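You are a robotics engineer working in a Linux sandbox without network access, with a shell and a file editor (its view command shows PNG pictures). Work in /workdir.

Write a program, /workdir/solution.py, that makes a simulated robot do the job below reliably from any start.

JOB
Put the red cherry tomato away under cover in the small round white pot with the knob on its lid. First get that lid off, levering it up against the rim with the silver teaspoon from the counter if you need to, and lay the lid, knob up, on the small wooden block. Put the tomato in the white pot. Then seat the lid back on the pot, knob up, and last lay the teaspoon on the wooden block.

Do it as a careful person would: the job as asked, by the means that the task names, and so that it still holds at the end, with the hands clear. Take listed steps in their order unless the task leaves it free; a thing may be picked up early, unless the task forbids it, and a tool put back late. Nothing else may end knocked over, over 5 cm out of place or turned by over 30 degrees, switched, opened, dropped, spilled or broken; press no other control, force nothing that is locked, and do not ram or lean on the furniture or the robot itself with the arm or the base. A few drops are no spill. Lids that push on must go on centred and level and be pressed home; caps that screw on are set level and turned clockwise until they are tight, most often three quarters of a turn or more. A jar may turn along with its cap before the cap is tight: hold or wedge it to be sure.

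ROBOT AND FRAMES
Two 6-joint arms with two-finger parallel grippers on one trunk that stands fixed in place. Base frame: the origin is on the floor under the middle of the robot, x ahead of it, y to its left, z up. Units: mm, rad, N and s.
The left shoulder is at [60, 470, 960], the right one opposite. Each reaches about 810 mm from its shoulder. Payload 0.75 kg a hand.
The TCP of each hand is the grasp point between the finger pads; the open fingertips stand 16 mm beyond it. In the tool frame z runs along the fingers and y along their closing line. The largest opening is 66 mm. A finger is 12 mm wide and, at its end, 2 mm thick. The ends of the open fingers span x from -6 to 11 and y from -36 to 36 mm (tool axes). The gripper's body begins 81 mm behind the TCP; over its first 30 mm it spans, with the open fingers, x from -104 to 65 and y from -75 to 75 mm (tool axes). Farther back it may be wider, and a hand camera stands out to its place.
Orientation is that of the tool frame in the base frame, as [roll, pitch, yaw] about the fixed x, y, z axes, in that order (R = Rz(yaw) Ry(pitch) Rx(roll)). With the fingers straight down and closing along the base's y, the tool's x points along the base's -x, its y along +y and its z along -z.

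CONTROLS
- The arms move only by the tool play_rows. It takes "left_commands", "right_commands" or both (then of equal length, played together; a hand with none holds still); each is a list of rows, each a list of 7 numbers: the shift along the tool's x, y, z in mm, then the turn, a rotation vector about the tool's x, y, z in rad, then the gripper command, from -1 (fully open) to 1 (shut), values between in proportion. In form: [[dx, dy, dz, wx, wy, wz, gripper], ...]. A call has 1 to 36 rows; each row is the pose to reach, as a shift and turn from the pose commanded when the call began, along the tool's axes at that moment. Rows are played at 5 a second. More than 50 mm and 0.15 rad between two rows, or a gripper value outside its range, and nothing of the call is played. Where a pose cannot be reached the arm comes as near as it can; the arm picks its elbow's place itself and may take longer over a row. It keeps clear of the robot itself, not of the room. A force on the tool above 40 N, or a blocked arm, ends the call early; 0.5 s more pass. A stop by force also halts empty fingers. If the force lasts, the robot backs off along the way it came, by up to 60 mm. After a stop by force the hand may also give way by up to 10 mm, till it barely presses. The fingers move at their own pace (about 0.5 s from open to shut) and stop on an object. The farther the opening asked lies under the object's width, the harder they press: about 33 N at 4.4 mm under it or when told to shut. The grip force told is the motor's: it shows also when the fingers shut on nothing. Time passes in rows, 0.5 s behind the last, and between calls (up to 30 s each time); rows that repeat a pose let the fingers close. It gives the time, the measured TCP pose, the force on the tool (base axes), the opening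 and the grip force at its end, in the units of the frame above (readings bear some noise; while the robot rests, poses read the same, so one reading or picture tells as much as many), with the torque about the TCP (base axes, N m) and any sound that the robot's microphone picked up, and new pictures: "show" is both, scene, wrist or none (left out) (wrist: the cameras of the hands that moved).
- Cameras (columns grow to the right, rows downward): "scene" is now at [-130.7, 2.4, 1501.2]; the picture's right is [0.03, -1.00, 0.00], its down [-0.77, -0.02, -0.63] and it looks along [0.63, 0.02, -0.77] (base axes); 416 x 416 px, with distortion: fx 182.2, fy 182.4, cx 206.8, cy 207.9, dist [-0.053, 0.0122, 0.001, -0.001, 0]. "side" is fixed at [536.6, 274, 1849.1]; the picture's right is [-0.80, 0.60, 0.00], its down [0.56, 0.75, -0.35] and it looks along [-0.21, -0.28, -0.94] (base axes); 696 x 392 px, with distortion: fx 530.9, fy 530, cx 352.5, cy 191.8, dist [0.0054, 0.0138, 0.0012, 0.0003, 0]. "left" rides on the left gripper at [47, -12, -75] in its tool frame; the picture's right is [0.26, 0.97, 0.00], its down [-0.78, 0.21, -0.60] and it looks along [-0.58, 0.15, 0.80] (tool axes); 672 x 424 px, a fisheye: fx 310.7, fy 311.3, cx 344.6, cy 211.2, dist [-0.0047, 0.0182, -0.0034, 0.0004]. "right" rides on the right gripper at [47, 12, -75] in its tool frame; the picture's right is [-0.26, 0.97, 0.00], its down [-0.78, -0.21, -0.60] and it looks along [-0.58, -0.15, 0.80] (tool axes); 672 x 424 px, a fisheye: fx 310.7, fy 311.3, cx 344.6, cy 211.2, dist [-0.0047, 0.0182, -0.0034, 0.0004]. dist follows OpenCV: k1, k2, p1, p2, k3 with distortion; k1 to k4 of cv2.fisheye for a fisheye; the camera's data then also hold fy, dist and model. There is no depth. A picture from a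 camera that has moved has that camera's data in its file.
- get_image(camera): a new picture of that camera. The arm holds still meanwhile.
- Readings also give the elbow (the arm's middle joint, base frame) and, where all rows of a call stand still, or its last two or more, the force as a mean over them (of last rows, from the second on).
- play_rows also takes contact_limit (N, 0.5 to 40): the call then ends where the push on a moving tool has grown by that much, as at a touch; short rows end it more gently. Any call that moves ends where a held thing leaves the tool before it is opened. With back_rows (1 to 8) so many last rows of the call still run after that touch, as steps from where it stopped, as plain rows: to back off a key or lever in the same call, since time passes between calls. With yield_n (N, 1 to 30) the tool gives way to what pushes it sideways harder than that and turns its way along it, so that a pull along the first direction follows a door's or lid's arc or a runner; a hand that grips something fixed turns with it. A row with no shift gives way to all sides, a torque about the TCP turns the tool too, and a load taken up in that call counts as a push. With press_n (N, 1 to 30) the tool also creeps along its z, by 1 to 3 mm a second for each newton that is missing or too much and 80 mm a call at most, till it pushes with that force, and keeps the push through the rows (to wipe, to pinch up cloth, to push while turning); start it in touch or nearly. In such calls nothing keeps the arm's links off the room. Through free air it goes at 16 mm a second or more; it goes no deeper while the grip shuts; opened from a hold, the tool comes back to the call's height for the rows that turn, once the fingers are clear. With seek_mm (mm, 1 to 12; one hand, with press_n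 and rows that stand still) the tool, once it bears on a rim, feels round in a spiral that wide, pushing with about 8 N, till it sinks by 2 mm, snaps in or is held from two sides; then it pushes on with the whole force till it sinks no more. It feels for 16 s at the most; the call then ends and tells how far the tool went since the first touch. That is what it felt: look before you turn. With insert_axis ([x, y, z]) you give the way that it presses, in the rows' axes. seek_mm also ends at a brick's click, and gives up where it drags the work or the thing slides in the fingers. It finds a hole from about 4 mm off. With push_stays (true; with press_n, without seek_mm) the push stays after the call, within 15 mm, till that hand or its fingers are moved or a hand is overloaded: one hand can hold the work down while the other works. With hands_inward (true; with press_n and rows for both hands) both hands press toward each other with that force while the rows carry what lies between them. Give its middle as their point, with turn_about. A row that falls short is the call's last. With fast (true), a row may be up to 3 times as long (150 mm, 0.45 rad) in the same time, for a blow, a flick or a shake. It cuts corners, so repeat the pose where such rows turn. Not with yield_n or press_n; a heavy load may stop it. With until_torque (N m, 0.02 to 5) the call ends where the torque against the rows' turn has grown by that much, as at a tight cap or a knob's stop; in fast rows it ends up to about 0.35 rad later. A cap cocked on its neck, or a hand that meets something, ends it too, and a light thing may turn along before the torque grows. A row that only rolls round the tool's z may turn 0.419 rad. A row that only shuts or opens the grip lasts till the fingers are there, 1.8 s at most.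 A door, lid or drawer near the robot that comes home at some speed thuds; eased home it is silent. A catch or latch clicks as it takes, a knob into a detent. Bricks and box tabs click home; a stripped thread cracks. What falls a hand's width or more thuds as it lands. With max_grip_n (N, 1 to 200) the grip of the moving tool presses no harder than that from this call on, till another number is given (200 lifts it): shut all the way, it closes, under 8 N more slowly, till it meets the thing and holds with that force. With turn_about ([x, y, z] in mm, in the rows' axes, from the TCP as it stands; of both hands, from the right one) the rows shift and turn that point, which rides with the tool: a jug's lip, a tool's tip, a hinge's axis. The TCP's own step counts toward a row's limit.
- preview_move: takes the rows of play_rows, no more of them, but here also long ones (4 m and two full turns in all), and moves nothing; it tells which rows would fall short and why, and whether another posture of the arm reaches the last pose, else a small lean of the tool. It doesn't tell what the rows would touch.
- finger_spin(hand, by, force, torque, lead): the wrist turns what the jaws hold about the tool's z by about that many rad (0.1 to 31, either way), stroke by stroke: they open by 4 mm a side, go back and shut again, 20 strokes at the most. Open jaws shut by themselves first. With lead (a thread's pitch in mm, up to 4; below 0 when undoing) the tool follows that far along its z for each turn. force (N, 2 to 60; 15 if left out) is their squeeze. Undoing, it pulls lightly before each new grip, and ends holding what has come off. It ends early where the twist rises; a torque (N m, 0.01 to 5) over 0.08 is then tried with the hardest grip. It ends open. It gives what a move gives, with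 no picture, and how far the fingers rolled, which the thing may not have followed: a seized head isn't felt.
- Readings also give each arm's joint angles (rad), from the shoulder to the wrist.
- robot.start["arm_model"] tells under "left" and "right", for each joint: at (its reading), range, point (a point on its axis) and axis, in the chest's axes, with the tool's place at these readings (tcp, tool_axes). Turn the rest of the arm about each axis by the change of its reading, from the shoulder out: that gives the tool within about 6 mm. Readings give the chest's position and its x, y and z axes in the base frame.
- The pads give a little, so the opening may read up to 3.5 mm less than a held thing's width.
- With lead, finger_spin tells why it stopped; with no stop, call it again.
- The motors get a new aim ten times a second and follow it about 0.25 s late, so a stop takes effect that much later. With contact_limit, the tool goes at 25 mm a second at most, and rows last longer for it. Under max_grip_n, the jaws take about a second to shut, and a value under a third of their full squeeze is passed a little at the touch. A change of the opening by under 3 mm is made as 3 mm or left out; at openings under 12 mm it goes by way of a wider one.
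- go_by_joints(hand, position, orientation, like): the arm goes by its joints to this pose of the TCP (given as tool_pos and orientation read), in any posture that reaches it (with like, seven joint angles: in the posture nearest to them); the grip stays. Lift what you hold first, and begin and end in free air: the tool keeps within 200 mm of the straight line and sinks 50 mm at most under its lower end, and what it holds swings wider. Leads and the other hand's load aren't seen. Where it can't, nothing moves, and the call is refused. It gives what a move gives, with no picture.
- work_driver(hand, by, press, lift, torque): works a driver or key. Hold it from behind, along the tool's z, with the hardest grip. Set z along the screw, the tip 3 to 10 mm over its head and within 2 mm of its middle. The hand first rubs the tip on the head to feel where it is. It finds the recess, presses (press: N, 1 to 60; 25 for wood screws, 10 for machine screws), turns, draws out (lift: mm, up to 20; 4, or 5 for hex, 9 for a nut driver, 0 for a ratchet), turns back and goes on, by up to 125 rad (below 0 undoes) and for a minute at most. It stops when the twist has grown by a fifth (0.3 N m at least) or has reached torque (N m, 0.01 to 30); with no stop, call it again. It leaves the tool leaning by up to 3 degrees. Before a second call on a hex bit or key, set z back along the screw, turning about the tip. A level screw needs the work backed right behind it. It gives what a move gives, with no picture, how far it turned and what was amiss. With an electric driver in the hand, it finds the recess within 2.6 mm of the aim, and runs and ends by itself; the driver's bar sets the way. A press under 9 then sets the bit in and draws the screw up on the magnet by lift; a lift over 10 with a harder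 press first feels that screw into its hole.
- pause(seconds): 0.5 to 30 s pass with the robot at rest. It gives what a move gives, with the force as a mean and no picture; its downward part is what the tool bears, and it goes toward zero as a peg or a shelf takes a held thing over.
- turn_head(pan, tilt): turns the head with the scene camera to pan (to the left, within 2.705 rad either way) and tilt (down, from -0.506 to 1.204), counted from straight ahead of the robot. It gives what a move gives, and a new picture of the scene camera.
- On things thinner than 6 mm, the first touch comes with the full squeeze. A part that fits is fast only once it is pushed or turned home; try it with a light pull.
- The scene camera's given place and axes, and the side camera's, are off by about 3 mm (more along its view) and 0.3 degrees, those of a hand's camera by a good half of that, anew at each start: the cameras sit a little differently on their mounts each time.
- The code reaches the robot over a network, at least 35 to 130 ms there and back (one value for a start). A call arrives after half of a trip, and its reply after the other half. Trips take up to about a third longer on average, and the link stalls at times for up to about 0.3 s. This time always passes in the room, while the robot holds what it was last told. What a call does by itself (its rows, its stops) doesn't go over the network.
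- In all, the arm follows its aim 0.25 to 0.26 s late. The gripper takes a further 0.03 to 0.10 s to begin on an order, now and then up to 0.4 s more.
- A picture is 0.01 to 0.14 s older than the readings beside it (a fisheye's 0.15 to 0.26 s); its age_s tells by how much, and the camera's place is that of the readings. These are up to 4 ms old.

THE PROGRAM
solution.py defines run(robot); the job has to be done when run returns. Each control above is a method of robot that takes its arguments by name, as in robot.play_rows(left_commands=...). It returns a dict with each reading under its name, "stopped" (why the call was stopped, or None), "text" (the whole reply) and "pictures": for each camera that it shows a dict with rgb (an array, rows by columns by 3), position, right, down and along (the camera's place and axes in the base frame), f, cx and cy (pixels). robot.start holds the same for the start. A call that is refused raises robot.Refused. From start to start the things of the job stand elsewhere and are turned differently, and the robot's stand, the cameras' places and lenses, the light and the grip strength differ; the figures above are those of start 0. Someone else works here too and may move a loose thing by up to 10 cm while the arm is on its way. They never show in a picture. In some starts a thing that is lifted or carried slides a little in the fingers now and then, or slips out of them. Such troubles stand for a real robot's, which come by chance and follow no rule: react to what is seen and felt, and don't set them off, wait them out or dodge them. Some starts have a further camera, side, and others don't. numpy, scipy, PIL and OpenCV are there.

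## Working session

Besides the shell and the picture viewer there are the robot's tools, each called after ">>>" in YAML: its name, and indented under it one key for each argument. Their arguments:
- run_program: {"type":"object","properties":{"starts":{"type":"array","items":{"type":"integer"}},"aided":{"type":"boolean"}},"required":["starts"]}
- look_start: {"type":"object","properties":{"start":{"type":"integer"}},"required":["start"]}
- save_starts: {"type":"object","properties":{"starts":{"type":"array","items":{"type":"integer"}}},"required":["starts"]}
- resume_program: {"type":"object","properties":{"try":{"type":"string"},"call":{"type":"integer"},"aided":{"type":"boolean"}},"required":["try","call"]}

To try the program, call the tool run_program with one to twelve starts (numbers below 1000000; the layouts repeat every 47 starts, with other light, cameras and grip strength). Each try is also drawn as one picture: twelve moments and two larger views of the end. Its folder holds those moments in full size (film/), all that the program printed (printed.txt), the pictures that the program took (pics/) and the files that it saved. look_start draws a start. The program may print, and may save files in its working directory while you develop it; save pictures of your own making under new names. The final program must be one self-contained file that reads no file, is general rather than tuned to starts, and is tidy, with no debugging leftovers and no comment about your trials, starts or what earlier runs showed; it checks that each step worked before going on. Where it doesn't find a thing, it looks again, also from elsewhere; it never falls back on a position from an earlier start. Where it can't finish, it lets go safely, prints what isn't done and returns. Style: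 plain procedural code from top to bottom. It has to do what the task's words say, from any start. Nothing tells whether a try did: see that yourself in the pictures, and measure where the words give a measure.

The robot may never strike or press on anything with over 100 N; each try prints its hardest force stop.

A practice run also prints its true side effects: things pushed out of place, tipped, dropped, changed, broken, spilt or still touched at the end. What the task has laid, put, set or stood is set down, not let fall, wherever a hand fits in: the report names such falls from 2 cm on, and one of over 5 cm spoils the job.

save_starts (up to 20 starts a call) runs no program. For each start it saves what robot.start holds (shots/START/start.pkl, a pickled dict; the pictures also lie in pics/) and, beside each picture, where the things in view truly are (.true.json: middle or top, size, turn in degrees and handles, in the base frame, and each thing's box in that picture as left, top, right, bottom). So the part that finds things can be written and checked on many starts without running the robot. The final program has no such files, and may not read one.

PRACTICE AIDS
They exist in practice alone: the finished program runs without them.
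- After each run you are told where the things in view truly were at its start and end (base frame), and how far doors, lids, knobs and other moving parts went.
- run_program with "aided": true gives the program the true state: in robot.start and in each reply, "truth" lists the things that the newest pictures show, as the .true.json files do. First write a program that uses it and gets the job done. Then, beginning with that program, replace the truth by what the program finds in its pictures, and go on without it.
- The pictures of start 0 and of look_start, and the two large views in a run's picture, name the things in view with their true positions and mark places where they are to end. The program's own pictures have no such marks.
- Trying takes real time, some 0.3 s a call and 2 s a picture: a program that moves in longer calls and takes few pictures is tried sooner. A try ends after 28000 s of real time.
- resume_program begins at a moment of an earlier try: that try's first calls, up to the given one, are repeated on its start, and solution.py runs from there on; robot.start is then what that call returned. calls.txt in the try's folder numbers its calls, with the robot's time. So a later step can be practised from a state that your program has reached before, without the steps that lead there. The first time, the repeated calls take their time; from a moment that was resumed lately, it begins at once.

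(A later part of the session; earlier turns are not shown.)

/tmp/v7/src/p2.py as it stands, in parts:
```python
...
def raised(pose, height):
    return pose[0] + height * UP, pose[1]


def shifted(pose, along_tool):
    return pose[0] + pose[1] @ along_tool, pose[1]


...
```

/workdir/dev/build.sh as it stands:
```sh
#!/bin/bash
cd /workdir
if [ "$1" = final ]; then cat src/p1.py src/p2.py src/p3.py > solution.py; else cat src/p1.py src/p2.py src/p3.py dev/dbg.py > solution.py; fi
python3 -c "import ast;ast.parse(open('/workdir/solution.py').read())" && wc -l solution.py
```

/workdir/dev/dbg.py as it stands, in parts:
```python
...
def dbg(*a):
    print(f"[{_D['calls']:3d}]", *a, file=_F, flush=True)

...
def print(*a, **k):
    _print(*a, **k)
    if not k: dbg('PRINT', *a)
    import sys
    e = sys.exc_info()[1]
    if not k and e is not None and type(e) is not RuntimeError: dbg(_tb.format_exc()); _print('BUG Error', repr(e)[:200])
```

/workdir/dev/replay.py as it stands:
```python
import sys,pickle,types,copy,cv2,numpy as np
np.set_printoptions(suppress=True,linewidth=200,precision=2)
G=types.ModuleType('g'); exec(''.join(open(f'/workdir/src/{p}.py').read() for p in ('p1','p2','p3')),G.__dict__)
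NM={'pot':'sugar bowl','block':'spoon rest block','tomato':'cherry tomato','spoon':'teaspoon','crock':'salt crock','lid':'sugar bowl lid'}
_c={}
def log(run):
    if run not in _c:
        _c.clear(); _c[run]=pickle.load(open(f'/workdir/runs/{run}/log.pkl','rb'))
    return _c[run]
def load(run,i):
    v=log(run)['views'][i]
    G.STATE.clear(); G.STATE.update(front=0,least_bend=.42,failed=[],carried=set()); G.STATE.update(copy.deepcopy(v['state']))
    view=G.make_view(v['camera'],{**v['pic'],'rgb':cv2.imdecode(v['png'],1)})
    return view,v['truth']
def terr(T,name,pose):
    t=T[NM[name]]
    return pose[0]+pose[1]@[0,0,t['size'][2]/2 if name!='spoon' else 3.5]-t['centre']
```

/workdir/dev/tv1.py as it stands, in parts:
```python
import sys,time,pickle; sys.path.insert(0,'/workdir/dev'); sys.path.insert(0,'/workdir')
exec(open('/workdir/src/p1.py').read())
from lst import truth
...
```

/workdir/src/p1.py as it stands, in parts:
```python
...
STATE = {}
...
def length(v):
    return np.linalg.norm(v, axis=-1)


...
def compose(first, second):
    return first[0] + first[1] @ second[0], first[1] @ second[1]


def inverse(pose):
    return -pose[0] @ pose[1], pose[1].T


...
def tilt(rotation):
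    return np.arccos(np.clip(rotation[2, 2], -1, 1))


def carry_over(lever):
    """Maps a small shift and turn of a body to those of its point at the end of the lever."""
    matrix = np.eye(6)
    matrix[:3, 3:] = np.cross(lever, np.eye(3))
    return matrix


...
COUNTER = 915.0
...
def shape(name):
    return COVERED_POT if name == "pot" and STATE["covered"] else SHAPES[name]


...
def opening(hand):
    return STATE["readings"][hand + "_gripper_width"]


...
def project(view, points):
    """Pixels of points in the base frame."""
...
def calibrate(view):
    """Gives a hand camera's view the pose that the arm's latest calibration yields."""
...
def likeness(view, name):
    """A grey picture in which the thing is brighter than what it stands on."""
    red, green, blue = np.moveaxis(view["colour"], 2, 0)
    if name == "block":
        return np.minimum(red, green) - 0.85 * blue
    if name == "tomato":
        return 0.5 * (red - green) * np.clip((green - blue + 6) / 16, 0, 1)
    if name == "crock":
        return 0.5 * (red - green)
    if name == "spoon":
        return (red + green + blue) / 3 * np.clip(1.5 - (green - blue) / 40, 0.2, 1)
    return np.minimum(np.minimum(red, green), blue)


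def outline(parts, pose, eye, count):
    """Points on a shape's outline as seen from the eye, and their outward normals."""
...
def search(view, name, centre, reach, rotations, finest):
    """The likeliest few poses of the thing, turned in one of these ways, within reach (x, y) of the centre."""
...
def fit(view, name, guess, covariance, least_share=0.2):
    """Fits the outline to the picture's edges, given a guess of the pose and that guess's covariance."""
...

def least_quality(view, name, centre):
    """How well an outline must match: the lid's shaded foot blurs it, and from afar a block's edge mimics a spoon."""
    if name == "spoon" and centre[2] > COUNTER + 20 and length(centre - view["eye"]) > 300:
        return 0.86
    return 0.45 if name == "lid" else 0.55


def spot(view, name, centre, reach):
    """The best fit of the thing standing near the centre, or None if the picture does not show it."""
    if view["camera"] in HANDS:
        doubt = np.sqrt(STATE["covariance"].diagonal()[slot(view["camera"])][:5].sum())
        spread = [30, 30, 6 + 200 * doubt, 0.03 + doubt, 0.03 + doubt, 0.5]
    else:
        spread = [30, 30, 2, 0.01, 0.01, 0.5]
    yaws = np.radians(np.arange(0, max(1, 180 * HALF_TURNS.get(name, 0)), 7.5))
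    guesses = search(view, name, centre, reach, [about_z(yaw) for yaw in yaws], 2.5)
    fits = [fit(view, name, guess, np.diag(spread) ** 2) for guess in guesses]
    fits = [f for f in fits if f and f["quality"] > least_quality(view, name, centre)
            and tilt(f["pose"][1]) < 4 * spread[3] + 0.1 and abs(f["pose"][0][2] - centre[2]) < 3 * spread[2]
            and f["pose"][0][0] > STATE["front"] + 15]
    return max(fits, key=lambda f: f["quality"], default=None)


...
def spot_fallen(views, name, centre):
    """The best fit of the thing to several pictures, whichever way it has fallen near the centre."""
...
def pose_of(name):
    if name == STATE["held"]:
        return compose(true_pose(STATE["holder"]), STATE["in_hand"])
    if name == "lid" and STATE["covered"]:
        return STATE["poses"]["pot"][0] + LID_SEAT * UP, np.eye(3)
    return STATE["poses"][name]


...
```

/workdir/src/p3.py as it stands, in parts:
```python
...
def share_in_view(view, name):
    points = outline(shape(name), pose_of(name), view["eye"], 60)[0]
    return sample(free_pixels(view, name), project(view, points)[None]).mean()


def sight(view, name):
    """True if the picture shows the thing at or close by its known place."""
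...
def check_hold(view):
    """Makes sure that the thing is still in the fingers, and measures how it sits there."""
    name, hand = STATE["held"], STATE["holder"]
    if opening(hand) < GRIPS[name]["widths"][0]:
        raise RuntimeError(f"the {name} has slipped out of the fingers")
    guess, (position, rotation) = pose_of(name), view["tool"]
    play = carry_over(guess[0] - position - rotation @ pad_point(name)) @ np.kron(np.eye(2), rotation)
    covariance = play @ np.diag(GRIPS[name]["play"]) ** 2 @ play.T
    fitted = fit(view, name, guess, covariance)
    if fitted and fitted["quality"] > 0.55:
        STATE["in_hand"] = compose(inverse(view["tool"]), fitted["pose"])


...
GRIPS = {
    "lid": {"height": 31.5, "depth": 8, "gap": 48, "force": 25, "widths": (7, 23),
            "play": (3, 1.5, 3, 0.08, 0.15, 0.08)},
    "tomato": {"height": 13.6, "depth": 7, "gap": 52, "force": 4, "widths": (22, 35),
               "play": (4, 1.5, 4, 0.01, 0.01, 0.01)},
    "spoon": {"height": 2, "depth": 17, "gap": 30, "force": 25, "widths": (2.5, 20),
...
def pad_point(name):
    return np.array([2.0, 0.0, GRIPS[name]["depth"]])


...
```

```bash
cd /workdir; grep -n -B9 "PRINT" runs/025_start76/dbg.txt | cut -c1-180; grep "FALLEN\|CHOOSE lid\|END" runs/025_start76/dbg.txt | cut -c1-150; echo; grep -v "  move" runs/025_start73/dbg.txt | tail -22 | cut -c1-180
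```

```text
109-[ 48] CHOOSE lid pot 1.82 left lean 50 world 50 pad [ 0.  0. 31.] q [-0.65  0.36  1.64 -0.    0.27 -0.  ]
110-[ 49]   move right n21 to [ 290.  -451.2 1155. ] e [ 0.3 -0.4 -0.2] dq [-3 -1  2  2 -3 -4] s [-1 -1  1 -1  1 -1] F [11.  1.  7.]
111-[ 51]   fingers left 48 -> 47.5 f 0.0
112-[ 52]   move left n18 to [ 404.4  207.4 1029. ] e [-0.4 -0.   2.1] dq [ -3  -4  -2  15   4 -16] s [-1  1  1 -1 -1  1] F [-1.  2.  6.]
113-[ 53] VIEW 20 left [ 404.   207.4 1031.1] lean 50
114-[ 53]    spoon  q0.98 s1.00 at [ 438.9 -142.6  915. ] err [1.9 2.4 0.5] -0deg 
115-[ 53]    lid    q0.60 s1.00 at [488.  143.6 954.9] err [ 7.   8.8 -0.1] REJECTED
116-[ 53]    block  q0.83 s0.47 at [489.  137.  915.2] err [7.  2.  0.2] -1deg 
117-[ 53]    pot    q0.84 s0.46 at [545.4 -26.  914.9] err [ 6.3 -1.   0.4] 
118:[ 53] PRINT seating the lid on the pot: the lid is not where it was
--
177-[ 88]    block  q0.83 s0.34 at [486.8 134.8 914.5] err [ 4.8 -0.2 -0.5] -1deg 
178-[ 89]   move left n6 to [485.1 139.7 993.6] e [-0.   1.5 -0.2] dq [ 0 -4  3  9 -4  4] s [-1  1 -1 -1 -1  1] F [-14.   8.  -0.]
179-[ 90]   fingers left 0 -> 18.9 f 20.4
180-[ 91]   move left n5 to [ 485.6  139.4 1019. ] e [ 0.3  0.5 -3.9] dq [ 0  7 -1  8  2  0] s [-1 -1 -1  1  1 -1] F [ 0. -1. -9.]
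181-[ 92] VIEW 34 left [ 485.9  139.9 1015. ] lean 49
182-[ 92]    HOLD lid q0.80 s0.73 grip pt [2.2 1.1 6.7] up [-0.754  0.006 -0.657] tilt 0.5 at [487.9 136.3 977.5] err [4.8 1.4 0.5] w 18.9
183-[ 92] LINE_UP lid pot
184-[ 93] VIEW 35 left [ 485.9  139.9 1015. ] lean 49
185-[ 94]    STOPPED stopped in row 8 (left hand): the held thing left the tool; the commanded pose is now the measured one | clock: 221.2 left_tool_pos: [528.5, 141.9, 1025.8] lef
186:[ 94] PRINT seating the lid on the pot: the left arm was stopped: stopped in row 8 (left hand): the held thing left the tool; the commanded pose is now the measured one
[  4] CHOOSE lid block 1.87 left lean 50 world 50 pad [ 0.  0. 31.] q [-0.79  0.89  0.73  0.    0.65 -0.  ]
[ 48] CHOOSE lid pot 1.82 left lean 50 world 50 pad [ 0.  0. 31.] q [-0.65  0.36  1.64 -0.    0.27 -0.  ]
[ 81] FALLEN lid 3.13 (array([487., 135., 957.]), 1, 'err [5.6 0.3 1.9]', 0)
[ 81] CHOOSE lid pot 2.07 left lean 50 world 50 pad [ 0.  0. 31.] q [-0.43  0.52  1.41 -0.95  0.86  1.45]
[123] FALLEN lid 2.99 (array([512., 136., 957.]), 0, 'err [ 3.3 -0.7  2.1]', 0)
[123] CHOOSE lid pot 2.05 left lean 50 world 50 pad [ 0.  0. 31.] q [-0.41  0.58  1.31 -0.92  0.88  1.4 ]
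[174] END 403.1 cpu 77 {'left': array([-19.,   4.,  -9.,  38., -12., -10.,   1.,   2.,  -1.]), 'right': array([-43.,   4., -11.,  71.,  42., -11.,   1

[102] VIEW 33 left [451.1  55.7 965.4] lean 15
[102]    spoon  q0.97 s0.81 at [448.4  43.4 914.9] err [3.4 0.4 0.4] 0deg 
[102]    pot    q0.85 s0.29 at [543.3  -4.7 915. ] err [3.3 1.2 0.5] 
[102] TOUCH_DOWN left
[104]   fingers left 0 -> 6.5 f 26.1
[106] VIEW 34 left [448.   43.5 953.5] lean 15
[106]    HOLD spoon q0.31 s0.45 grip pt [ 2.8  0.  14.3] up [-0.262  0.001 -0.965] tilt 0.4 at [447.6  42.5 937. ] err [ 6.7 20.5  1.5] tt1 0deg w 5.9
[106] LINE_UP spoon block
[107] VIEW 35 left [448.   43.5 953.5] lean 15
[110] VIEW 36 left [509.2 295.9 993.3] lean 15
[110]    HOLD spoon q0.27 s0.42 grip pt [ 2.8  0.  14.3] up [-0.262  0.001 -0.965] tilt 0.2 at [509.9 296.7 976.8] err [-12.1 -14.3   1.3] tt1 -0deg w 5.9
[110]    block  q0.86 s0.32 at [513.7 196.3 914.7] err [ 3.6  1.3 -0.3] -0deg 
[112] VIEW 37 left [513.7 194.8 992.6] lean 15
[112]    HOLD spoon q0.30 s0.44 grip pt [ 2.8  0.  14.3] up [-0.262  0.001 -0.965] tilt 0.1 at [514.5 195.6 976. ] err [-10.5 -12.4   2.5] -0deg w 5.9
[112]    block  q0.88 s0.34 at [513.6 196.3 914.7] err [ 3.6  1.3 -0.3] -0deg 
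[112] SET_DOWN
[112] TOUCH_DOWN left
[114]   fingers left 30 -> 29.8 f 0.1
[117] VIEW 38 left [ 468.5  150.  1060.2] lean 15
[117]    spoon  q1.00 s1.00 at [528.2 210.4 955. ] err [5.2 2.4 0.5] 0deg 
[117]    block  q0.98 s0.77 at [514.6 196.9 915. ] err [ 4.6  1.9 -0. ] -0deg 
[119] END 242.8 cpu 17 {'left': array([ -7.,  -0.,   2.,  28., -15., -31.,  -1.,  -0.,   1.]), 'right': array([-12., -12.,  13.,  29., -17.,  49.,   0.,  -1.,  -1.])}
```

```bash
cd /workdir; cat > dev/lidq.py <<'E'
import sys,glob; sys.path.insert(0,'/workdir/dev')
from replay import *
old=G.likeness
def var(k,c=0,top=255):
    def f(view,name):
        if name!='lid': return old(view,name)
        r,g,b=np.moveaxis(view['colour'],2,0)
        return np.minimum(np.minimum(np.minimum(r,g),b),top)-k*np.maximum(0,(g if c==0 else r)-b)
    return f
V={'now':old,'g.5':var(.5),'g1':var(1),'g2':var(2),'r.5':var(.5,1),'r1':var(1,1),'g1/220':var(1,0,220),'g2/200':var(2,0,200)}
res={}
for d in sorted(glob.glob('runs/011_start*')+glob.glob('runs/018_start*')+glob.glob('runs/02[45]_start*')):
    run=d[5:]
    for i,v in enumerate(log(run)['views']):
        st=v['state']; t=v['truth'].get('sugar bowl lid')
        if v['camera']=='scene' or 'block' not in st['poses'] or not t: continue
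        held=st['held']=='lid'
        if not held and (st['covered'] or 'lid' not in st['poses'] or t.get('tilt',0)>4): continue
        if held and i%2: continue
        view,T=load(run,i); p=G.pose_of('lid')
        if G.length(view['eye']-p[0])>260 or G.length(terr(T,'lid',p))>12 or G.share_in_view(view,'lid')<.4: continue
        row=[]
        for n,f in V.items():
            G.likeness=f
            if held: r=G.fit(view,'lid',p,np.diag([3,3,3,.08,.08,.08])**2)
            else:
                G.least_quality=lambda *a:0; r=G.spot(view,'lid',p[0],(20,20))
            row.append((r['quality'],G.length(r['pose'][0]-p[0]),abs(terr(T,'lid',r['pose'])[2])) if r else (0,0,0))
        res.setdefault('held' if held else 'block' if p[0][2]>940 else 'counter',[]).append(row)
print(list(V))
for k,r in res.items():
    r=np.array(r); print(k,len(r))
    for p in (0,3,10,50): print('  q',p,np.percentile(r[:,:,0],p,axis=0))
    print('  shift 50/90/100',*np.percentile(r[:,:,1],[50,90,100],axis=0).round(1),sep='\n     ')
    print('  dz 90',np.percentile(r[:,:,2],90,axis=0).round(1))
E
time python3 dev/lidq.py; grep -h "HOLD spoon" runs/01[18]*/dbg.txt runs/02[45]*/dbg.txt | grep -o "q0\.[0-9]\|q1\.0\|None" | sort | uniq -c | tr '\n' ' '
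```

```text
['now', 'g.5', 'g1', 'g2', 'r.5', 'r1', 'g1/220', 'g2/200']
held 135
  q 0 [0.37 0.38 0.34 0.34 0.37 0.36 0.37 0.33]
  q 3 [0.8  0.8  0.81 0.82 0.8  0.81 0.81 0.82]
  q 10 [0.89 0.89 0.89 0.89 0.89 0.89 0.89 0.89]
  q 50 [0.97 0.97 0.97 0.97 0.97 0.97 0.97 0.97]
  shift 50/90/100
     [0.9 0.9 0.9 0.9 0.9 0.9 0.9 0.9]
     [2.1 2.1 2.1 2.1 2.1 2.1 2.1 2.1]
     [8.1 8.1 8.1 8.1 8.1 8.1 8.  7.8]
  dz 90 [1.3 1.3 1.3 1.3 1.3 1.3 1.4 1.5]
block 156
  q 0 [0.54 0.56 0.57 0.58 0.56 0.56 0.55 0.58]
  q 3 [0.6  0.61 0.62 0.62 0.61 0.61 0.6  0.64]
  q 10 [0.72 0.74 0.72 0.77 0.71 0.73 0.74 0.87]
  q 50 [0.99 0.99 0.99 0.99 0.99 0.99 0.99 0.99]
  shift 50/90/100
     [1.6 1.6 1.6 1.5 1.6 1.6 1.9 2.2]
     [3.7 3.5 3.5 3.5 3.5 3.5 4.2 3.8]
     [16.  16.  15.9 15.7 15.7 15.8 15.4 16.4]
  dz 90 [2.2 2.1 2.1 2.  2.1 2.1 2.6 2.7]
counter 7
  q 0 [0.98 0.98 0.98 0.98 0.98 0.98 0.98 0.98]
  q 3 [0.98 0.98 0.98 0.98 0.98 0.98 0.98 0.98]
  q 10 [0.99 0.99 0.99 0.99 0.99 0.99 0.99 0.99]
  q 50 [0.99 0.99 0.99 0.99 0.99 0.99 0.99 0.99]
  shift 50/90/100
     [1.1 1.1 1.1 1.1 1.1 1.1 1.4 1.7]
     [4.7 4.7 4.7 4.7 4.7 4.7 4.5 4.4]
     [6.6 6.6 6.6 6.6 6.6 6.6 5.8 5.1]
  dz 90 [2.2 2.2 2.2 2.2 2.2 2.2 2.6 3. ]
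      4 q0.2       5 q0.3       2 q0.4       3 q0.5       9 q0.6       6 q0.7      56 q0.8      46 q0.9 
real	0m53.510s
user	0m49.526s
sys	0m0.815s
```

```bash
cd /workdir; cat > /tmp/t.py <<'E'
import sys; sys.path.insert(0,'/workdir/dev')
from replay import *
old=G.likeness
def f(view,name):
    if name!='lid': return old(view,name)
    r,g,b=np.moveaxis(view['colour'],2,0)
    return np.minimum(np.minimum(np.minimum(r,g),b),200)-2*np.maximum(0,g-b)
ims=[]
for run,i in (('025_start76',20),('024_start29',18),('024_start26',8)):
    view,T=load(run,i); name='lid'; row=[]
    for L in (old,f):
        G.likeness=L; G.least_quality=lambda *a:0
        r=G.spot(view,name,G.pose_of(name)[0],(20,20)); print(r['quality'],terr(T,name,r['pose']),terr(T,name,G.pose_of(name)),G.tilt(r['pose'][1]))
        px=G.project(view,G.outline(G.shape(name),r['pose'],view['eye'],140)[0])
        if L is old: x0,y0=(px.mean(0)-[80,50]).astype(int)
        im=view['colour'][:,:,::-1] if L is old else np.repeat(L(view,name)[:,:,None],3,2)
        c=cv2.resize(np.clip(im[y0:y0+100,x0:x0+160],0,255).astype(np.uint8),None,fx=3,fy=3,interpolation=cv2.INTER_CUBIC)
        for p in px: cv2.circle(c,tuple(((p-[x0,y0]+.5)*3).astype(int).tolist()),1,(0,0,255),-1)
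        row.append(c)
    ims.append(np.hstack(row))
cv2.imwrite('/tmp/a.png',np.vstack(ims))
E
python3 /tmp/t.py
```

```text
0.6069363951683044 [ 9.76 -0.51  0.51] [ 6.98  8.81 -0.11] 0.05406309562364633
0.6228571534156799 [ 9.42 -0.27  0.69] [ 6.98  8.81 -0.11] 0.05395188415499293
0.5386313199996948 [ 5.51 -1.15 -0.86] [3.03 0.13 0.18] 0.03634457832861558
0.8956387042999268 [0.7  1.88 0.02] [3.03 0.13 0.18] 0.009020019913577532
0.6053789854049683 [ 5.81 -0.16  0.14] [6.14 1.53 0.  ] 0.021278492826386972
0.9685534834861755 [3.55 0.92 0.57] [6.14 1.53 0.  ] 0.002677184113697542
```

View /tmp/a.png

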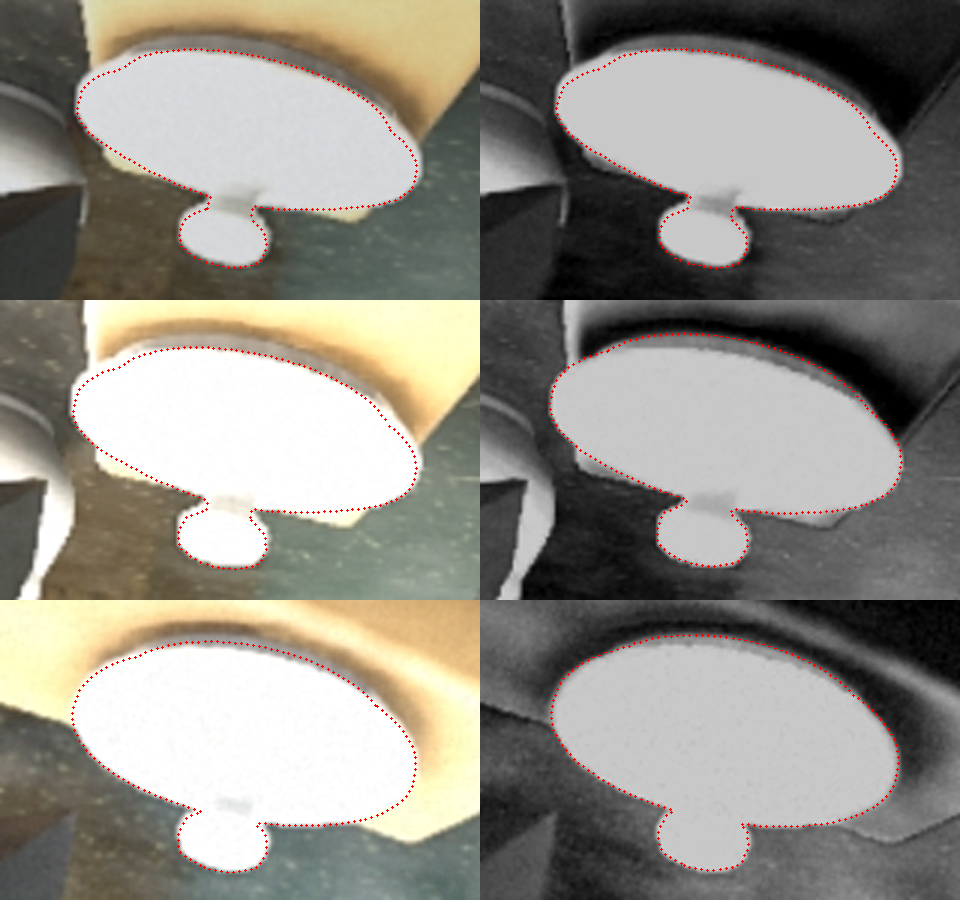

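```bash
cd /workdir; python3 - <<'E'
p=open('dev/lidq.py').read()
a=p.index("V={"); b=p.index("res={}")
p=p[:a]+'''def sq(k,g_,off=0,mode=0):
    def f(view,name):
        if name!='lid': return old(view,name)
        r,g,b=np.moveaxis(view['colour'],2,0); m=np.minimum(np.minimum(r,g),b)
        if mode==0: return 255*(np.maximum(0,m-k*np.maximum(0,g-b)+off)/255)**g_
        return 255*(m/255)**g_-k*np.maximum(0,g-b)*(1 if mode==1 else 150/(g+30))
    return f
V={'now':old,'g2/200':var(2,0,200),'g2/170':var(2,0,170),'sq2':sq(2,.5),'sq1':sq(1,.5),'sq-2':sq(2,.5,0,1),'sq-3':sq(3,.5,0,1),'sqn2':sq(2,.5,0,2),'sqn3':sq(3,.6,0,2)}
'''+p[b:]
p=p.replace("if held and i%2","if held and i%3").replace("G.length(r['pose'][0]-p[0]),","G.length(r['pose'][0]-p[0]),").replace("abs(terr(T,'lid',r['pose'])[2]))","abs(terr(T,'lid',r['pose'])[2]),G.tilt(r['pose'][1])*57.3)").replace("else (0,0,0))","else (0,0,0,0))")
p=p.replace("    print('  shift 50/90/100',*np.percentile(r[:,:,1],[50,90,100],axis=0).round(1),sep='\\n     ')","    print('  shift 90',np.percentile(r[:,:,1],90,axis=0).round(1)); print('  tilt 90',np.percentile(r[:,:,3],90,axis=0).round(1))")
open('dev/lidq.py','w').write(p)
E
python3 dev/lidq.py
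```

```text
['now', 'g2/200', 'g2/170', 'sq2', 'sq1', 'sq-2', 'sq-3', 'sqn2', 'sqn3']
held 97
  q 0 [0.37 0.33 0.21 0.26 0.26 0.26 0.36 0.3  0.32]
  q 3 [0.8  0.82 0.82 0.81 0.81 0.81 0.81 0.81 0.81]
  q 10 [0.9 0.9 0.9 0.9 0.9 0.9 0.9 0.9 0.9]
  q 50 [0.97 0.97 0.97 0.97 0.97 0.97 0.97 0.97 0.97]
  shift 90 [1.7 1.7 1.7 1.8 1.7 1.7 1.7 1.7 1.7]
  tilt 90 [1.1 1.1 1.1 1.2 1.1 1.  1.  1.1 1.1]
  dz 90 [1.4 1.6 1.7 1.6 1.5 1.5 1.5 1.5 1.5]
block 156
  q 0 [0.54 0.58 0.52 0.64 0.55 0.62 0.61 0.55 0.64]
  q 3 [0.6  0.64 0.7  0.81 0.6  0.69 0.77 0.67 0.8 ]
  q 10 [0.72 0.87 0.88 0.89 0.82 0.9  0.91 0.91 0.92]
  q 50 [0.99 0.99 0.99 0.99 0.99 0.99 0.99 0.99 0.99]
  shift 90 [3.7 3.8 4.2 4.4 3.9 3.4 3.5 4.  3.9]
  tilt 90 [1.8 1.  1.  1.1 1.2 1.1 0.9 1.1 1. ]
  dz 90 [2.2 2.7 3.  3.1 2.5 2.1 2.1 2.3 2.3]
counter 7
  q 0 [0.98 0.98 0.98 0.96 0.96 0.96 0.95 0.95 0.96]
  q 3 [0.98 0.98 0.98 0.97 0.97 0.97 0.96 0.96 0.97]
  q 10 [0.99 0.99 0.99 0.98 0.98 0.98 0.97 0.97 0.98]
  q 50 [0.99 0.99 0.99 0.99 0.99 0.99 0.99 0.99 0.99]
  shift 90 [4.7 4.4 4.5 4.6 4.5 4.6 4.6 4.6 4.6]
  tilt 90 [0.7 0.7 0.6 0.5 0.5 0.5 0.5 0.5 0.6]
  dz 90 [2.2 3.  3.6 3.  3.  3.  3.  3.  2.9]
```

```bash
cd /workdir; cat dev/cock.py | head -30; cat dev/lidtest.py | head -30; ls runs/01[4-7]_start*/log.pkl | wc -l
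```

```text
import sys,glob,pickle,numpy as np,cv2,os
exec(''.join(open(f'/workdir/src/{p}.py').read() for p in('p1','p2','p3'))); np.set_printoptions(suppress=True,linewidth=200)
if not os.path.exists('/tmp/cock.pkl'):
    C=[]
    for f in sorted(glob.glob('/workdir/runs/01[01457]_*/log.pkl')):
        try: V=pickle.load(open(f,'rb'))['views']
        except Exception: continue
        for i in range(1,len(V)-1):
            S=V[i]['state']
            if V[i-1]['state']['held']=='lid' and S['held'] is None and S['covered'] and V[i]['camera']!='scene':
                S['readings'].pop('text',None); C.append((f.split('/')[3],i,{k:V[i][k] for k in('camera','pic','png','state')},V[i]['truth']['sugar bowl lid']['centre'][2]))
    pickle.dump(C,open('/tmp/cock.pkl','wb'))
C=pickle.load(open('/tmp/cock.pkl','rb')); ims=[]; ok=[]
for run,i,v,z in C:
    STATE.clear(); STATE.update(pickle.loads(pickle.dumps(v['state'])))
    view=make_view(v['camera'],{**v['pic'],'rgb':cv2.imdecode(v['png'],1)})
    survey(view,['pot']); STATE['covered']=False; seat=raised(pose_of('pot'),LID_SEAT); 
    p=None
    if p: STATE['poses']['pot']=p['pose']
    seat=raised(pose_of('pot'),LID_SEAT)
    f=fit(view,'lid',seat,np.diag([2,2,4,.08,.08,.5])**2,0.06)
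    r=(180-np.degrees(tilt(view['tool'][1])),p['share'] if p else 0,f['share'],f['quality'],f['pose'][0][2]-seat[0][2],np.degrees(tilt(f['pose'][1])),f['covariance'][2,2]**.5) if f else np.full(7,np.nan)
    if z>993 or f and r[5]>2: print(run,i,z,np.round(r,2))
    if z<993: ok.append(r)
    if z>993 and f:
        im=view['rgb'].copy()
        for u in project(view,outline(LID,f['pose'],view['eye'],60)[0]): cv2.circle(im,(int(u[0]),int(u[1])),1,(0,200,0),-1)
        c=project(view,seat[0]).astype(int); ims.append(cv2.getRectSubPix(im,(260,260),(int(c[0]),int(c[1]))))
ok=np.array(ok); print(len(ok),np.nanmean(ok,0).round(2),np.nanstd(ok,0).round(2),np.nanmin(ok,0).round(2),np.nanmax(ok,0).round(2))
cv2.imwrite('/tmp/s.png',np.hstack(ims[:6])[...,::-1])
import sys,pickle,types,time,numpy as np,cv2
np.set_printoptions(suppress=True,precision=1)
G=types.ModuleType('g'); exec(''.join(open(f'/workdir/src/{p}.py').read() for p in ('p1','p2','p3')),G.__dict__); S=G.STATE
def load(run,ids):
    D=pickle.load(open(f'/workdir/runs/{run}/log.pkl','rb')); V=[]
    ids=[i%len(D['views']) for i in ids]
    for i in ids:
        v=D['views'][i]; S.update(v['state']); view=G.make_view(v['camera'],{**v['pic'],'rgb':cv2.imdecode(v['png'],1)}); V.append(view)
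    S.update(D['views'][ids[-1]]['state']); S['poses'].pop('lid',None); S['covered']=False
    for view in V: G.calibrate(view)
    return D,V
if __name__=='__main__':
  ims=[]
  for run in sys.argv[1:]:
    D,V=load(run,range(-9,0)); t=D['views'][-1]['truth']['sugar bowl lid']; t0=time.time()
    c=(S['poses']['pot'][0]+S['poses']['block'][0])/2
    q,pose=G.spot_lid(V,c); a=G.unit(np.array(t['handles'][0])-t['centre']); e=S['poses']['pot'][0]-D['views'][-1]['truth']['sugar bowl']['centre']; e[2]=0
    print(run[4:],f"q{q:.2f} tilt {np.degrees(G.tilt(pose[1])):.0f} true {t.get('tilt',0)} err",pose[0]+18*pose[1][:,2]-t['centre']-e,f"axis err {np.degrees(np.arccos(min(1,a@pose[1][:,2]))):.0f} t {time.time()-t0:.0f}",flush=True)
20
```

```bash
cd /workdir; cat > dev/lidcheck.py <<'E'
import sys,glob,re,time; sys.path.insert(0,'/workdir/dev')
from replay import *
old=G.likeness
def new(view,name):
    if name!='lid': return old(view,name)
    r,g,b=np.moveaxis(view['colour'],2,0)
    return 16*np.sqrt(np.minimum(np.minimum(r,g),b))-3*np.maximum(0,g-b)
if sys.argv[1]=='cock':
    ok=[]
    for f in sorted(glob.glob('runs/01[014578]_*/log.pkl')+glob.glob('runs/02[45]_*/log.pkl')):
        run=f.split('/')[1]
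        try: V=log(run)['views']
        except Exception: continue
        for i in range(1,len(V)-1):
            S=V[i]['state']
            if V[i-1]['state']['held']=='lid' and S['held'] is None and S['covered'] and V[i]['camera']!='scene':
                row=[]
                for L in (old,new):
                    G.likeness=L; view,T=load(run,i); G.sight(view,'pot'); G.STATE['covered']=False
                    r=G.fit(view,'lid',G.raised(G.pose_of('pot'),58),np.diag([2,2,4,.08,.08,.5])**2,.06)
                    row.append(G.tilt(r['pose'][1]) if r else np.nan)
                if T['sugar bowl lid']['centre'][2]>993: print('cocked',run,np.round(np.array(row)*1000))
                else: ok.append(row)
    print(len(ok),np.nanpercentile(np.array(ok)*1000,[50,90,100],axis=0))
else:
    for run in sys.argv[2:]:
        L=open(f'runs/{run}/dbg.txt').read().split('\n'); ids=[]
        for l in L:
            if 'VIEWS_AROUND' in l: ids=[]
            m=re.search(r'VIEW (\d+) ',l)
            if m: ids.append(int(m[1]))
            if 'FALLEN lid' in l:
                ids=[i for k,i in enumerate(ids) if k not in(1,3)] if len(ids)==11 else ids
                V=[load(run,i)[0] for i in ids]; _,T=load(run,ids[-1]); G.STATE['poses'].pop('lid',None); G.STATE['covered']=False
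                for v in V: G.calibrate(v)
                G.likeness=new; q,p=G.spot_fallen(V,'lid',G.pose_of('pot')[0])
                print(run[4:],len(ids),l.split('FALLEN lid')[1][:5],f"-> {q:.2f} tilt {np.degrees(G.tilt(p[1])):.0f} true {T['sugar bowl lid'].get('tilt',0)}",terr(T,'lid',p).round(),flush=True)
E
(python3 dev/lidcheck.py cock > /tmp/o1 2>&1; python3 dev/lidcheck.py fall 025_start20 024_start28 >> /tmp/o1 2>&1) & python3 dev/lidcheck.py fall 014_start101 014_start103 014_start104 014_start95 014_start96 014_start98 > /tmp/o2 2>&1; wait; cat /tmp/o1 /tmp/o2
```

```text
cocked 017_start0 [121. 120.]
cocked 017_start0 [162. 159.]
cocked 017_start104 [138. 127.]
cocked 017_start15 [nan nan]
cocked 017_start15 [nan nan]
cocked 017_start95 [133. 134.]
cocked 017_start95 [148. 148.]
92 [[ 5.55  5.4 ]
 [ 9.13 11.46]
 [14.92 15.45]]
start20 9  3.42 -> 3.33 tilt 1 true 0 [-2.  6. -0.]
start20 9  2.48 -> 2.46 tilt 139 true 138 [ 1.  6. -0.]
start20 9  2.13 -> 2.06 tilt 139 true 138 [-1.  7.  1.]
start28 9  3.73 -> 3.17 tilt 0 true 0 [-2.  2.  2.]
start101 9  3.11 -> 3.38 tilt 28 true 27 [ 3.  3. -0.]
start103 9  3.82 -> 3.74 tilt 139 true 138 [ 1. -6.  2.]
start103 9  2.99 -> 2.94 tilt 0 true 0 [ 0. -4.  2.]
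start104 9  3.52 -> 3.52 tilt 49 true 50 [-2.  3.  1.]
start95 9  2.19 -> 2.60 tilt 24 true 25 [2. 7. 1.]
start96 9  4.01 -> 3.98 tilt 52 true 53 [-2.  2. -1.]
start98 9  3.28 -> 3.27 tilt 16 true 15 [6. 4. 2.]
```

```bash
cd /workdir; python3 - <<'E'
p=open('src/p1.py').read()
p=p.replace('''    return np.minimum(np.minimum(red, green), blue)

''','''    white = np.minimum(np.minimum(red, green), blue)
    return 16 * np.sqrt(white) - 3 * np.maximum(0, green - blue) if name == "lid" else white

''')
a=p.index('def least_quality'); b=p.index('def spot(view')
p=p[:a]+p[b:]
p=p.replace('''    fits = [f for f in fits if f and f["quality"] > least_quality(view, name, centre)
            and tilt(f["pose"][1]) < 4 * spread[3] + 0.1 and abs(f["pose"][0][2] - centre[2]) < 3 * spread[2]
            and f["pose"][0][0] > STATE["front"] + 15]
''','''    # From afar, an edge of the block looks much like a spoon lying on it.
    least = 0.86 if name == "spoon" and centre[2] > COUNTER + 20 and length(centre - view["eye"]) > 300 else 0.55
    fits = [f for f in fits if f and f["quality"] > least and tilt(f["pose"][1]) < 4 * spread[3] + 0.1
            and abs(f["pose"][0][2] - centre[2]) < 3 * spread[2] and f["pose"][0][0] > STATE["front"] + 15]
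''')
open('src/p1.py','w').write(p)
E
cat > /tmp/t.py <<'E'
import sys,glob; sys.path.insert(0,'/workdir/dev')
from replay import *
n=0; ims=[]
for d in sorted(glob.glob('runs/018_start*')+glob.glob('runs/02[345]_start*')):
    run=d[5:]; V=log(run)['views']
    for i,v in enumerate(V):
        st=v['state']
        if v['camera']=='scene' or st['held']!='spoon' or not any(f[0]=='spoon' for f in v['fits']): continue
        view,T=load(run,i); name='spoon'
        guess,(position,rotation)=G.pose_of(name),view['tool']
        play=G.carry_over(guess[0]-position-rotation@G.pad_point(name))@np.kron(np.eye(2),rotation)
        cov=play@np.diag(G.GRIPS[name]['play'])**2@play.T
        fs=[G.fit(view,name,G.shifted(guess,[s,0,0]),cov) for s in (0,-12,12,-24,24)]
        q=np.array([f['quality'] if f else 0 for f in fs]); k=q.argmax(); n+=1
        if q[0]<.6 or k and G.length(fs[k]['pose'][0]-fs[0]['pose'][0])>4: print(run[4:],i,q,terr(T,name,guess).round(),terr(T,name,fs[k]['pose']).round() if fs[k] else None, G.opening(v['camera']))
print(n)
E
python3 /tmp/t.py
```

```text
start143 37 [0.89 0.9  0.85 0.58 0.56] [-1.  3.  1.] [-3.  5.  5.] 9.7
start143 54 [0.89 0.9  0.88 0.74 0.65] [-3.  4.  1.] [-6.  2.  5.] 9.9
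start143 56 [0.88 0.89 0.72 0.78 0.64] [0. 2. 3.] [-6.  4.  5.] 9.2
start143 57 [0.89 0.89 0.89 0.71 0.68] [-2.  3. -0.] [-5.  3.  5.] 9.2
start144 39 [0.57 0.41 0.2  0.2  0.17] [-1.  3.  0.] [5. 2. 0.] 7.6
start147 43 [0.24 0.15 0.11 0.17 0.1 ] [2. 6. 1.] [3. 5. 2.] 8.1
start143 12 [0.89 0.89 0.88 0.65 0.65] [-1.  4.  1.] [-4.  4.  4.] 9.5
start143 16 [0.88 0.89 0.88 0.74 0.69] [-1.  5.  1.] [-3.  5.  5.] 9.5
start143 46 [0.88 0.88 0.88 0.65 0.58] [-1.  4.  1.] [ 3.  1. -2.] 9.7
start143 56 [0.47 0.24 0.25 0.11 0.28] [-1.  4.  1.] [-2.  4.  0.] 9.7
start145 6 [0.83 0.84 0.79 0.74 0.63] [-5.  2. -0.] [-6.  5.  4.] 6.8
start145 21 [0.2  0.22 0.14 0.29 0.15] [-0. -6. -2.] [-21.  -0. -13.] 2.7
start145 23 [0.23 0.34 0.26 0.3  0.29] [-3.  5. -7.] [10. 12. -3.] 2.7
start145 24 [0.22 0.22 0.06 0.27 0.06] [-4.  5. -5.] [14. 22. -3.] 2.7
start145 48 [0.71 0.71 0.77 0.63 0.4 ] [-1.  2.  1.] [-1. -3. -5.] 9.5
start145 50 [0.77 0.77 0.65 0.66 0.62] [-0.  2. -0.] [-4. -3.  3.] 9.5
start145 55 [0.76 0.79 0.68 0.78 0.61] [-1.  2.  1.] [-3. -1.  5.] 9.9
start147 15 [0.81 0.84 0.77 0.8  0.72] [2. 8. 1.] [7. 7. 3.] 6.7
start147 17 [0.81 0.86 0.76 0.78 0.69] [2. 7. 1.] [7. 7. 3.] 6.7
start147 22 [0.82 0.85 0.75 0.76 0.48] [0. 8. 2.] [6. 8. 6.] 10.0
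start147 26 [0.8  0.83 0.87 0.68 0.63] [3. 7. 1.] [ 5. -1. -1.] 9.6
start147 28 [0.63 0.64 0.69 0.48 0.54] [3. 9. 1.] [10.  9. -2.] 9.6
start147 39 [0.9  0.91 0.87 0.68 0.61] [3. 7. 1.] [0. 6. 4.] 9.2
start147 43 [0.89 0.9  0.89 0.67 0.51] [4. 7. 2.] [ 3. 12.  7.] 9.6
start147 45 [0.87 0.89 0.88 0.69 0.5 ] [2. 8. 2.] [-3.  6.  6.] 9.6
start150 6 [0.27 0.19 0.16 0.17 0.07] [ 1. -4. -0.] [ 1. -3.  0.] 8.1
start153 4 [0.31 0.3  0.21 0.88 0.14] [-15. -19.   1.] [ 5. -4.  2.] 5.2
start153 8 [0.88 0.9  0.88 0.75 0.57] [6. 0. 0.] [5. 4. 4.] 9.6
start153 23 [0.74 0.68 0.74 0.61 0.65] [ 4.  1. -0.] [ 4. -4. -5.] 7.0
start153 26 [0.77 0.79 0.7  0.73 0.66] [7. 2. 3.] [8. 7. 7.] 7.0
start153 30 [0.84 0.86 0.76 0.72 0.63] [6. 1. 1.] [7. 5. 6.] 9.9
start153 51 [0.14 0.15 0.16 0.19 0.28] [13. 31. 14.] [19. 55. 14.] 15.1
start153 53 [0.19 0.16 0.22 0.19 0.27] [15. 33.  8.] [21. 59.  7.] 15.1
start153 54 [0.19 0.16 0.25 0.22 0.27] [13. 34.  7.] [20. 59.  6.] 15.1
start153 59 [0.71 0.8  0.8  0.77 0.59] [ 4.  3. -0.] [ 3. -7. -2.] 10.1
start153 78 [0.77 0.78 0.74 0.56 0.63] [3. 1. 2.] [2. 4. 8.] 9.9
start153 80 [0.64 0.6  0.74 0.53 0.65] [8. 2. 3.] [ 6. -4.  1.] 9.9
start153 81 [0.7  0.67 0.8  0.59 0.65] [6. 3. 2.] [ 4. -4. -1.] 9.9
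start158 7 [0.76 0.91 0.71 0.82 0.5 ] [-11.  -0.   1.] [-2.  0.  3.] 7.6
start158 40 [0.8  0.8  0.81 0.74 0.23] [-4.  4.  0.] [-10.   2.  -3.] 10.0
start158 42 [0.75 0.72 0.75 0.66 0.55] [-4.  5. -0.] [ 3.  6. -3.] 10.0
start158 43 [0.69 0.79 0.63 0.7  0.52] [-1.  5.  1.] [-7.  2.  5.] 10.0
start158 47 [0.76 0.75 0.76 0.71 0.62] [-2.  4.  0.] [ 4.  5. -2.] 10.0
start158 51 [0.83 0.85 0.83 0.65 0.54] [-3.  1. -0.] [-4.  4.  6.] 10.0
start20 43 [0.87 0.79 0.88 0.59 0.55] [-2.  4. -0.] [-0.  8. -3.] 9.9
start22 36 [0.87 0.88 0.79 0.3  0.45] [ 2. -2. -1.] [-6. -3.  4.] 10.4
start23 30 [0.29 0.9  0.24 0.9  0.15] [-17. -17.   1.] [ 0. -1.  0.] 5.9
start27 52 [0.88 0.89 0.87 0.73 0.68] [ 1.  2. -1.] [1. 7. 5.] 9.9
start28 52 [0.86 0.88 0.65 0.76 0.53] [1. 4. 3.] [-6.  3.  4.] 9.0
start70 36 [0.87 0.87 0.83 0.77 0.62] [1. 1. 1.] [1. 5. 5.] 7.6
start70 38 [0.85 0.87 0.81 0.74 0.64] [-2.  3.  1.] [-3.  6.  6.] 7.6
start70 39 [0.81 0.85 0.69 0.8  0.66] [-0.  3.  4.] [-3.  6.  8.] 7.6
start73 34 [0.31 0.47 0.21 0.77 0.08] [ 7. 20.  1.] [4. 0. 1.] 5.9
start73 36 [0.27 0.78 0.2  0.69 0.29] [-12. -14.   1.] [2. 0. 1.] 5.9
start73 37 [0.3  0.95 0.25 0.95 0.4 ] [-11. -12.   3.] [4. 3. 3.] 5.9
start74 33 [0.8  0.81 0.55 0.46 0.35] [4. 0. 0.] [-4.  1.  1.] 17.2
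183
```

```bash
cd /workdir; python3 - <<'E'
p=open('src/p3.py').read()
p=p.replace('''    fitted = fit(view, name, guess, covariance)
    if fitted and fitted["quality"] > 0.55:
        STATE["in_hand"] = compose(inverse(view["tool"]), fitted["pose"])
''','''    # The spoon's tapering handle may have been squeezed along between the pads.
    for slide in (0, -22, 22) if name == "spoon" else (0,):
        fitted = fit(view, name, shifted(guess, [slide, 0, 0]), covariance)
        if fitted and fitted["quality"] > 0.55:
            STATE["in_hand"] = compose(inverse(view["tool"]), fitted["pose"])
            break
''')
open('src/p3.py','w').write(p)
E
awk 'length>120' src/*.py; dev/build.sh; (timeout 500 python3 dev/mock.py 6:12 3 1 > /tmp/o1 2>&1 & timeout 500 python3 dev/mock.py 114:120 3 1 > /tmp/o2 2>&1; wait); cat /tmp/o1 /tmp/o2 | cut -c1-220
```

```text
1462 solution.py
6 7 8 9 10 11 
114 OK   207s real 24 ['slip spoon 22->955', 'BUMP'] ('left', [537.0, 228.0, 969.0], 9.5, 'spoon', 192) []
115 116 
117 FAIL {'lid': 915.0, 'tomato': 923.0, 'spoon': 915.0} 561s real 240 ['moved spoon [-7. 12.]', 'slip tomato 88->923', 'slip lid 96->915']  ['no hand can reach the lid', 'the lid is not where it was', 'the lid is not wh
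118 119 
```

```bash
cd /workdir; grep -n "PRINT\|FALLEN\|CHOOSE lid\|   lid " /tmp/mock/m117/dbg.txt | tail -28 | cut -c1-170; grep "   pot " /tmp/mock/m117/dbg.txt | tail -1;  grep "   block " /tmp/mock/m117/dbg.txt | tail -1
```

```text
11:[  4] CHOOSE lid block 1.41 left lean 40 world 40 pad [ 0.  0. 32.] q [-0.71  0.77  0.84  0.    0.83 -0.  ]
50:[ 23]    lid    q1.00 s0.98 at [519.5 230.4 955. ] err [-1.9 -0.2  0. ] 
73:[ 36] PRINT putting the tomato in the pot: the right arm was stopped: the held thing left the tool
85:[ 46] CHOOSE lid pot 1.43 left lean 40 world 40 pad [ 0.  0. 32.] q [-0.48  0.35  1.57 -0.    0.53  0.  ]
90:[ 49]    lid    q1.00 s1.00 at [520.7 230.  955.1] err [-0.8 -0.7  0.1] 
95:[ 51]    lid    q1.00 s1.00 at [520.7 230.1 955. ] err [-0.8 -0.6 -0. ] 
112:[ 59] PRINT seating the lid on the pot: the left arm was stopped: the held thing left the tool
153:[ 86] FALLEN lid 1.88 (array([557., 138., 931.]), 178, 'err [ 2.3 -0.7 16. ]', None)
155:[ 86] PRINT seating the lid on the pot: no hand can reach the lid
194:[111] FALLEN lid 1.95 (array([556., 138., 915.]), 2, 'err [ 0.8  0.2 -0.2]', None)
196:[111] CHOOSE lid pot 2.34 left lean 35 world 35 pad [ 0.  0. 31.] q [-0.44  0.79  0.97 -0.53  1.01  1.05]
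204:[116] PRINT seating the lid on the pot: the lid is not where it was
245:[142] FALLEN lid 1.62 (array([554., 138., 916.]), 2, 'err [-0.5  0.1  1. ]', None)
247:[142] CHOOSE lid pot 3.32 left lean 35 world 35 pad [ 0.  0. 31.] q [-0.44  0.79  0.98 -0.53  1.01  1.05]
255:[147] PRINT seating the lid on the pot: the lid is not where it was
296:[173] FALLEN lid 1.54 (array([555., 138., 916.]), 2, 'err [-0.2 -0.1  0.5]', None)
298:[173] CHOOSE lid pot 4.32 left lean 35 world 35 pad [ 0.  0. 31.] q [-0.44  0.79  0.98 -0.53  1.01  1.05]
306:[178] PRINT seating the lid on the pot: the lid is not where it was
346:[204] FALLEN lid 1.56 (array([554., 138., 932.]), 179, 'err [-0.7 -0.3 16.7]', None)
348:[204] PRINT seating the lid on the pot: no hand can reach the lid
388:[229] FALLEN lid 1.52 (array([554., 139., 916.]), 1, 'err [-1.3  0.2  0.9]', None)
390:[229] CHOOSE lid pot 5.30 left lean 35 world 35 pad [ 0.  0. 31.] q [-0.44  0.78  0.98 -0.53  1.01  1.05]
398:[234] PRINT seating the lid on the pot: the lid is not where it was
439:[260] FALLEN lid 1.56 (array([554., 138., 916.]), 1, 'err [-0.8 -0.   0.5]', None)
441:[260] CHOOSE lid pot 6.30 left lean 35 world 35 pad [ 0.  0. 31.] q [-0.44  0.79  0.98 -0.53  1.01  1.05]
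449:[265] PRINT seating the lid on the pot: the lid is not where it was
453:[270] PRINT not done: seating the lid on the pot
454:[270] PRINT not done: laying the teaspoon on the block
[265]    pot    q0.94 s0.55 at [552.1  49.  915.4] err [-1.7  0.6  0.4] 
[265]    block  q0.89 s0.38 at [519.4 230.9 915. ] err [-0.8 -0.1  0. ] -0deg 
```

```bash
cd /workdir; sed -n '196,204p;255,258p' /tmp/mock/m117/dbg.txt | cut -c1-150; rm -rf runs/m117; mkdir runs/m117; cp /tmp/mock/m117/log.pkl runs/m117/; id=$(sed -n '196,204p' /tmp/mock/m117/dbg.txt | grep -o "VIEW [0-9]*" | cut -d' ' -f2 | paste -sd,); python3 dev/sheet.py - /tmp/a.png 2 0.8 m117:$id
```

```text
[111] CHOOSE lid pot 2.34 left lean 35 world 35 pad [ 0.  0. 31.] q [-0.44  0.79  0.97 -0.53  1.01  1.05]
[112]   move right n14 to [ 290.  -451.2 1155. ] e [ 0.  -0.2 -0. ] dq [ 0  0  0 -1  0  0] s [-1  1 -1 -1  1 -1] F [0 0 0]
[114]   fingers left 48 -> 48.0 f 0
[115]   move left n16 to [ 530.5  225.5 1014.9] e [-0.  0. -0.] dq [0 0 0 0 0 0] s [-1  1 -1 -1 -1  1] F [0 0 0]
[116] VIEW 43 left [ 530.5  225.5 1014.9] lean 35
[116]    pot    q0.94 s0.54 at [553.4  48.6 915.3] err [-0.3  0.2  0.3] 
[116]    block  q0.89 s0.39 at [520.8 230.7 915. ] err [ 0.6 -0.3 -0. ] -0deg 
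[116]    spoon  q0.87 s0.33 at [472.8   1.  915.6] err [ 0.5 -1.9  0.6] 0deg 
[116] PRINT seating the lid on the pot: the lid is not where it was
[147] PRINT seating the lid on the pot: the lid is not where it was
[147] RECOVER
[148]   move left n6 to [ 528.7  225.  1050.6] e [-0.1  0.   0.8] dq [ 0 -1  0  0  0  0] s [-1 -1 -1  1  1 -1] F [0 0 0]
[150] VIEWS_AROUND
```

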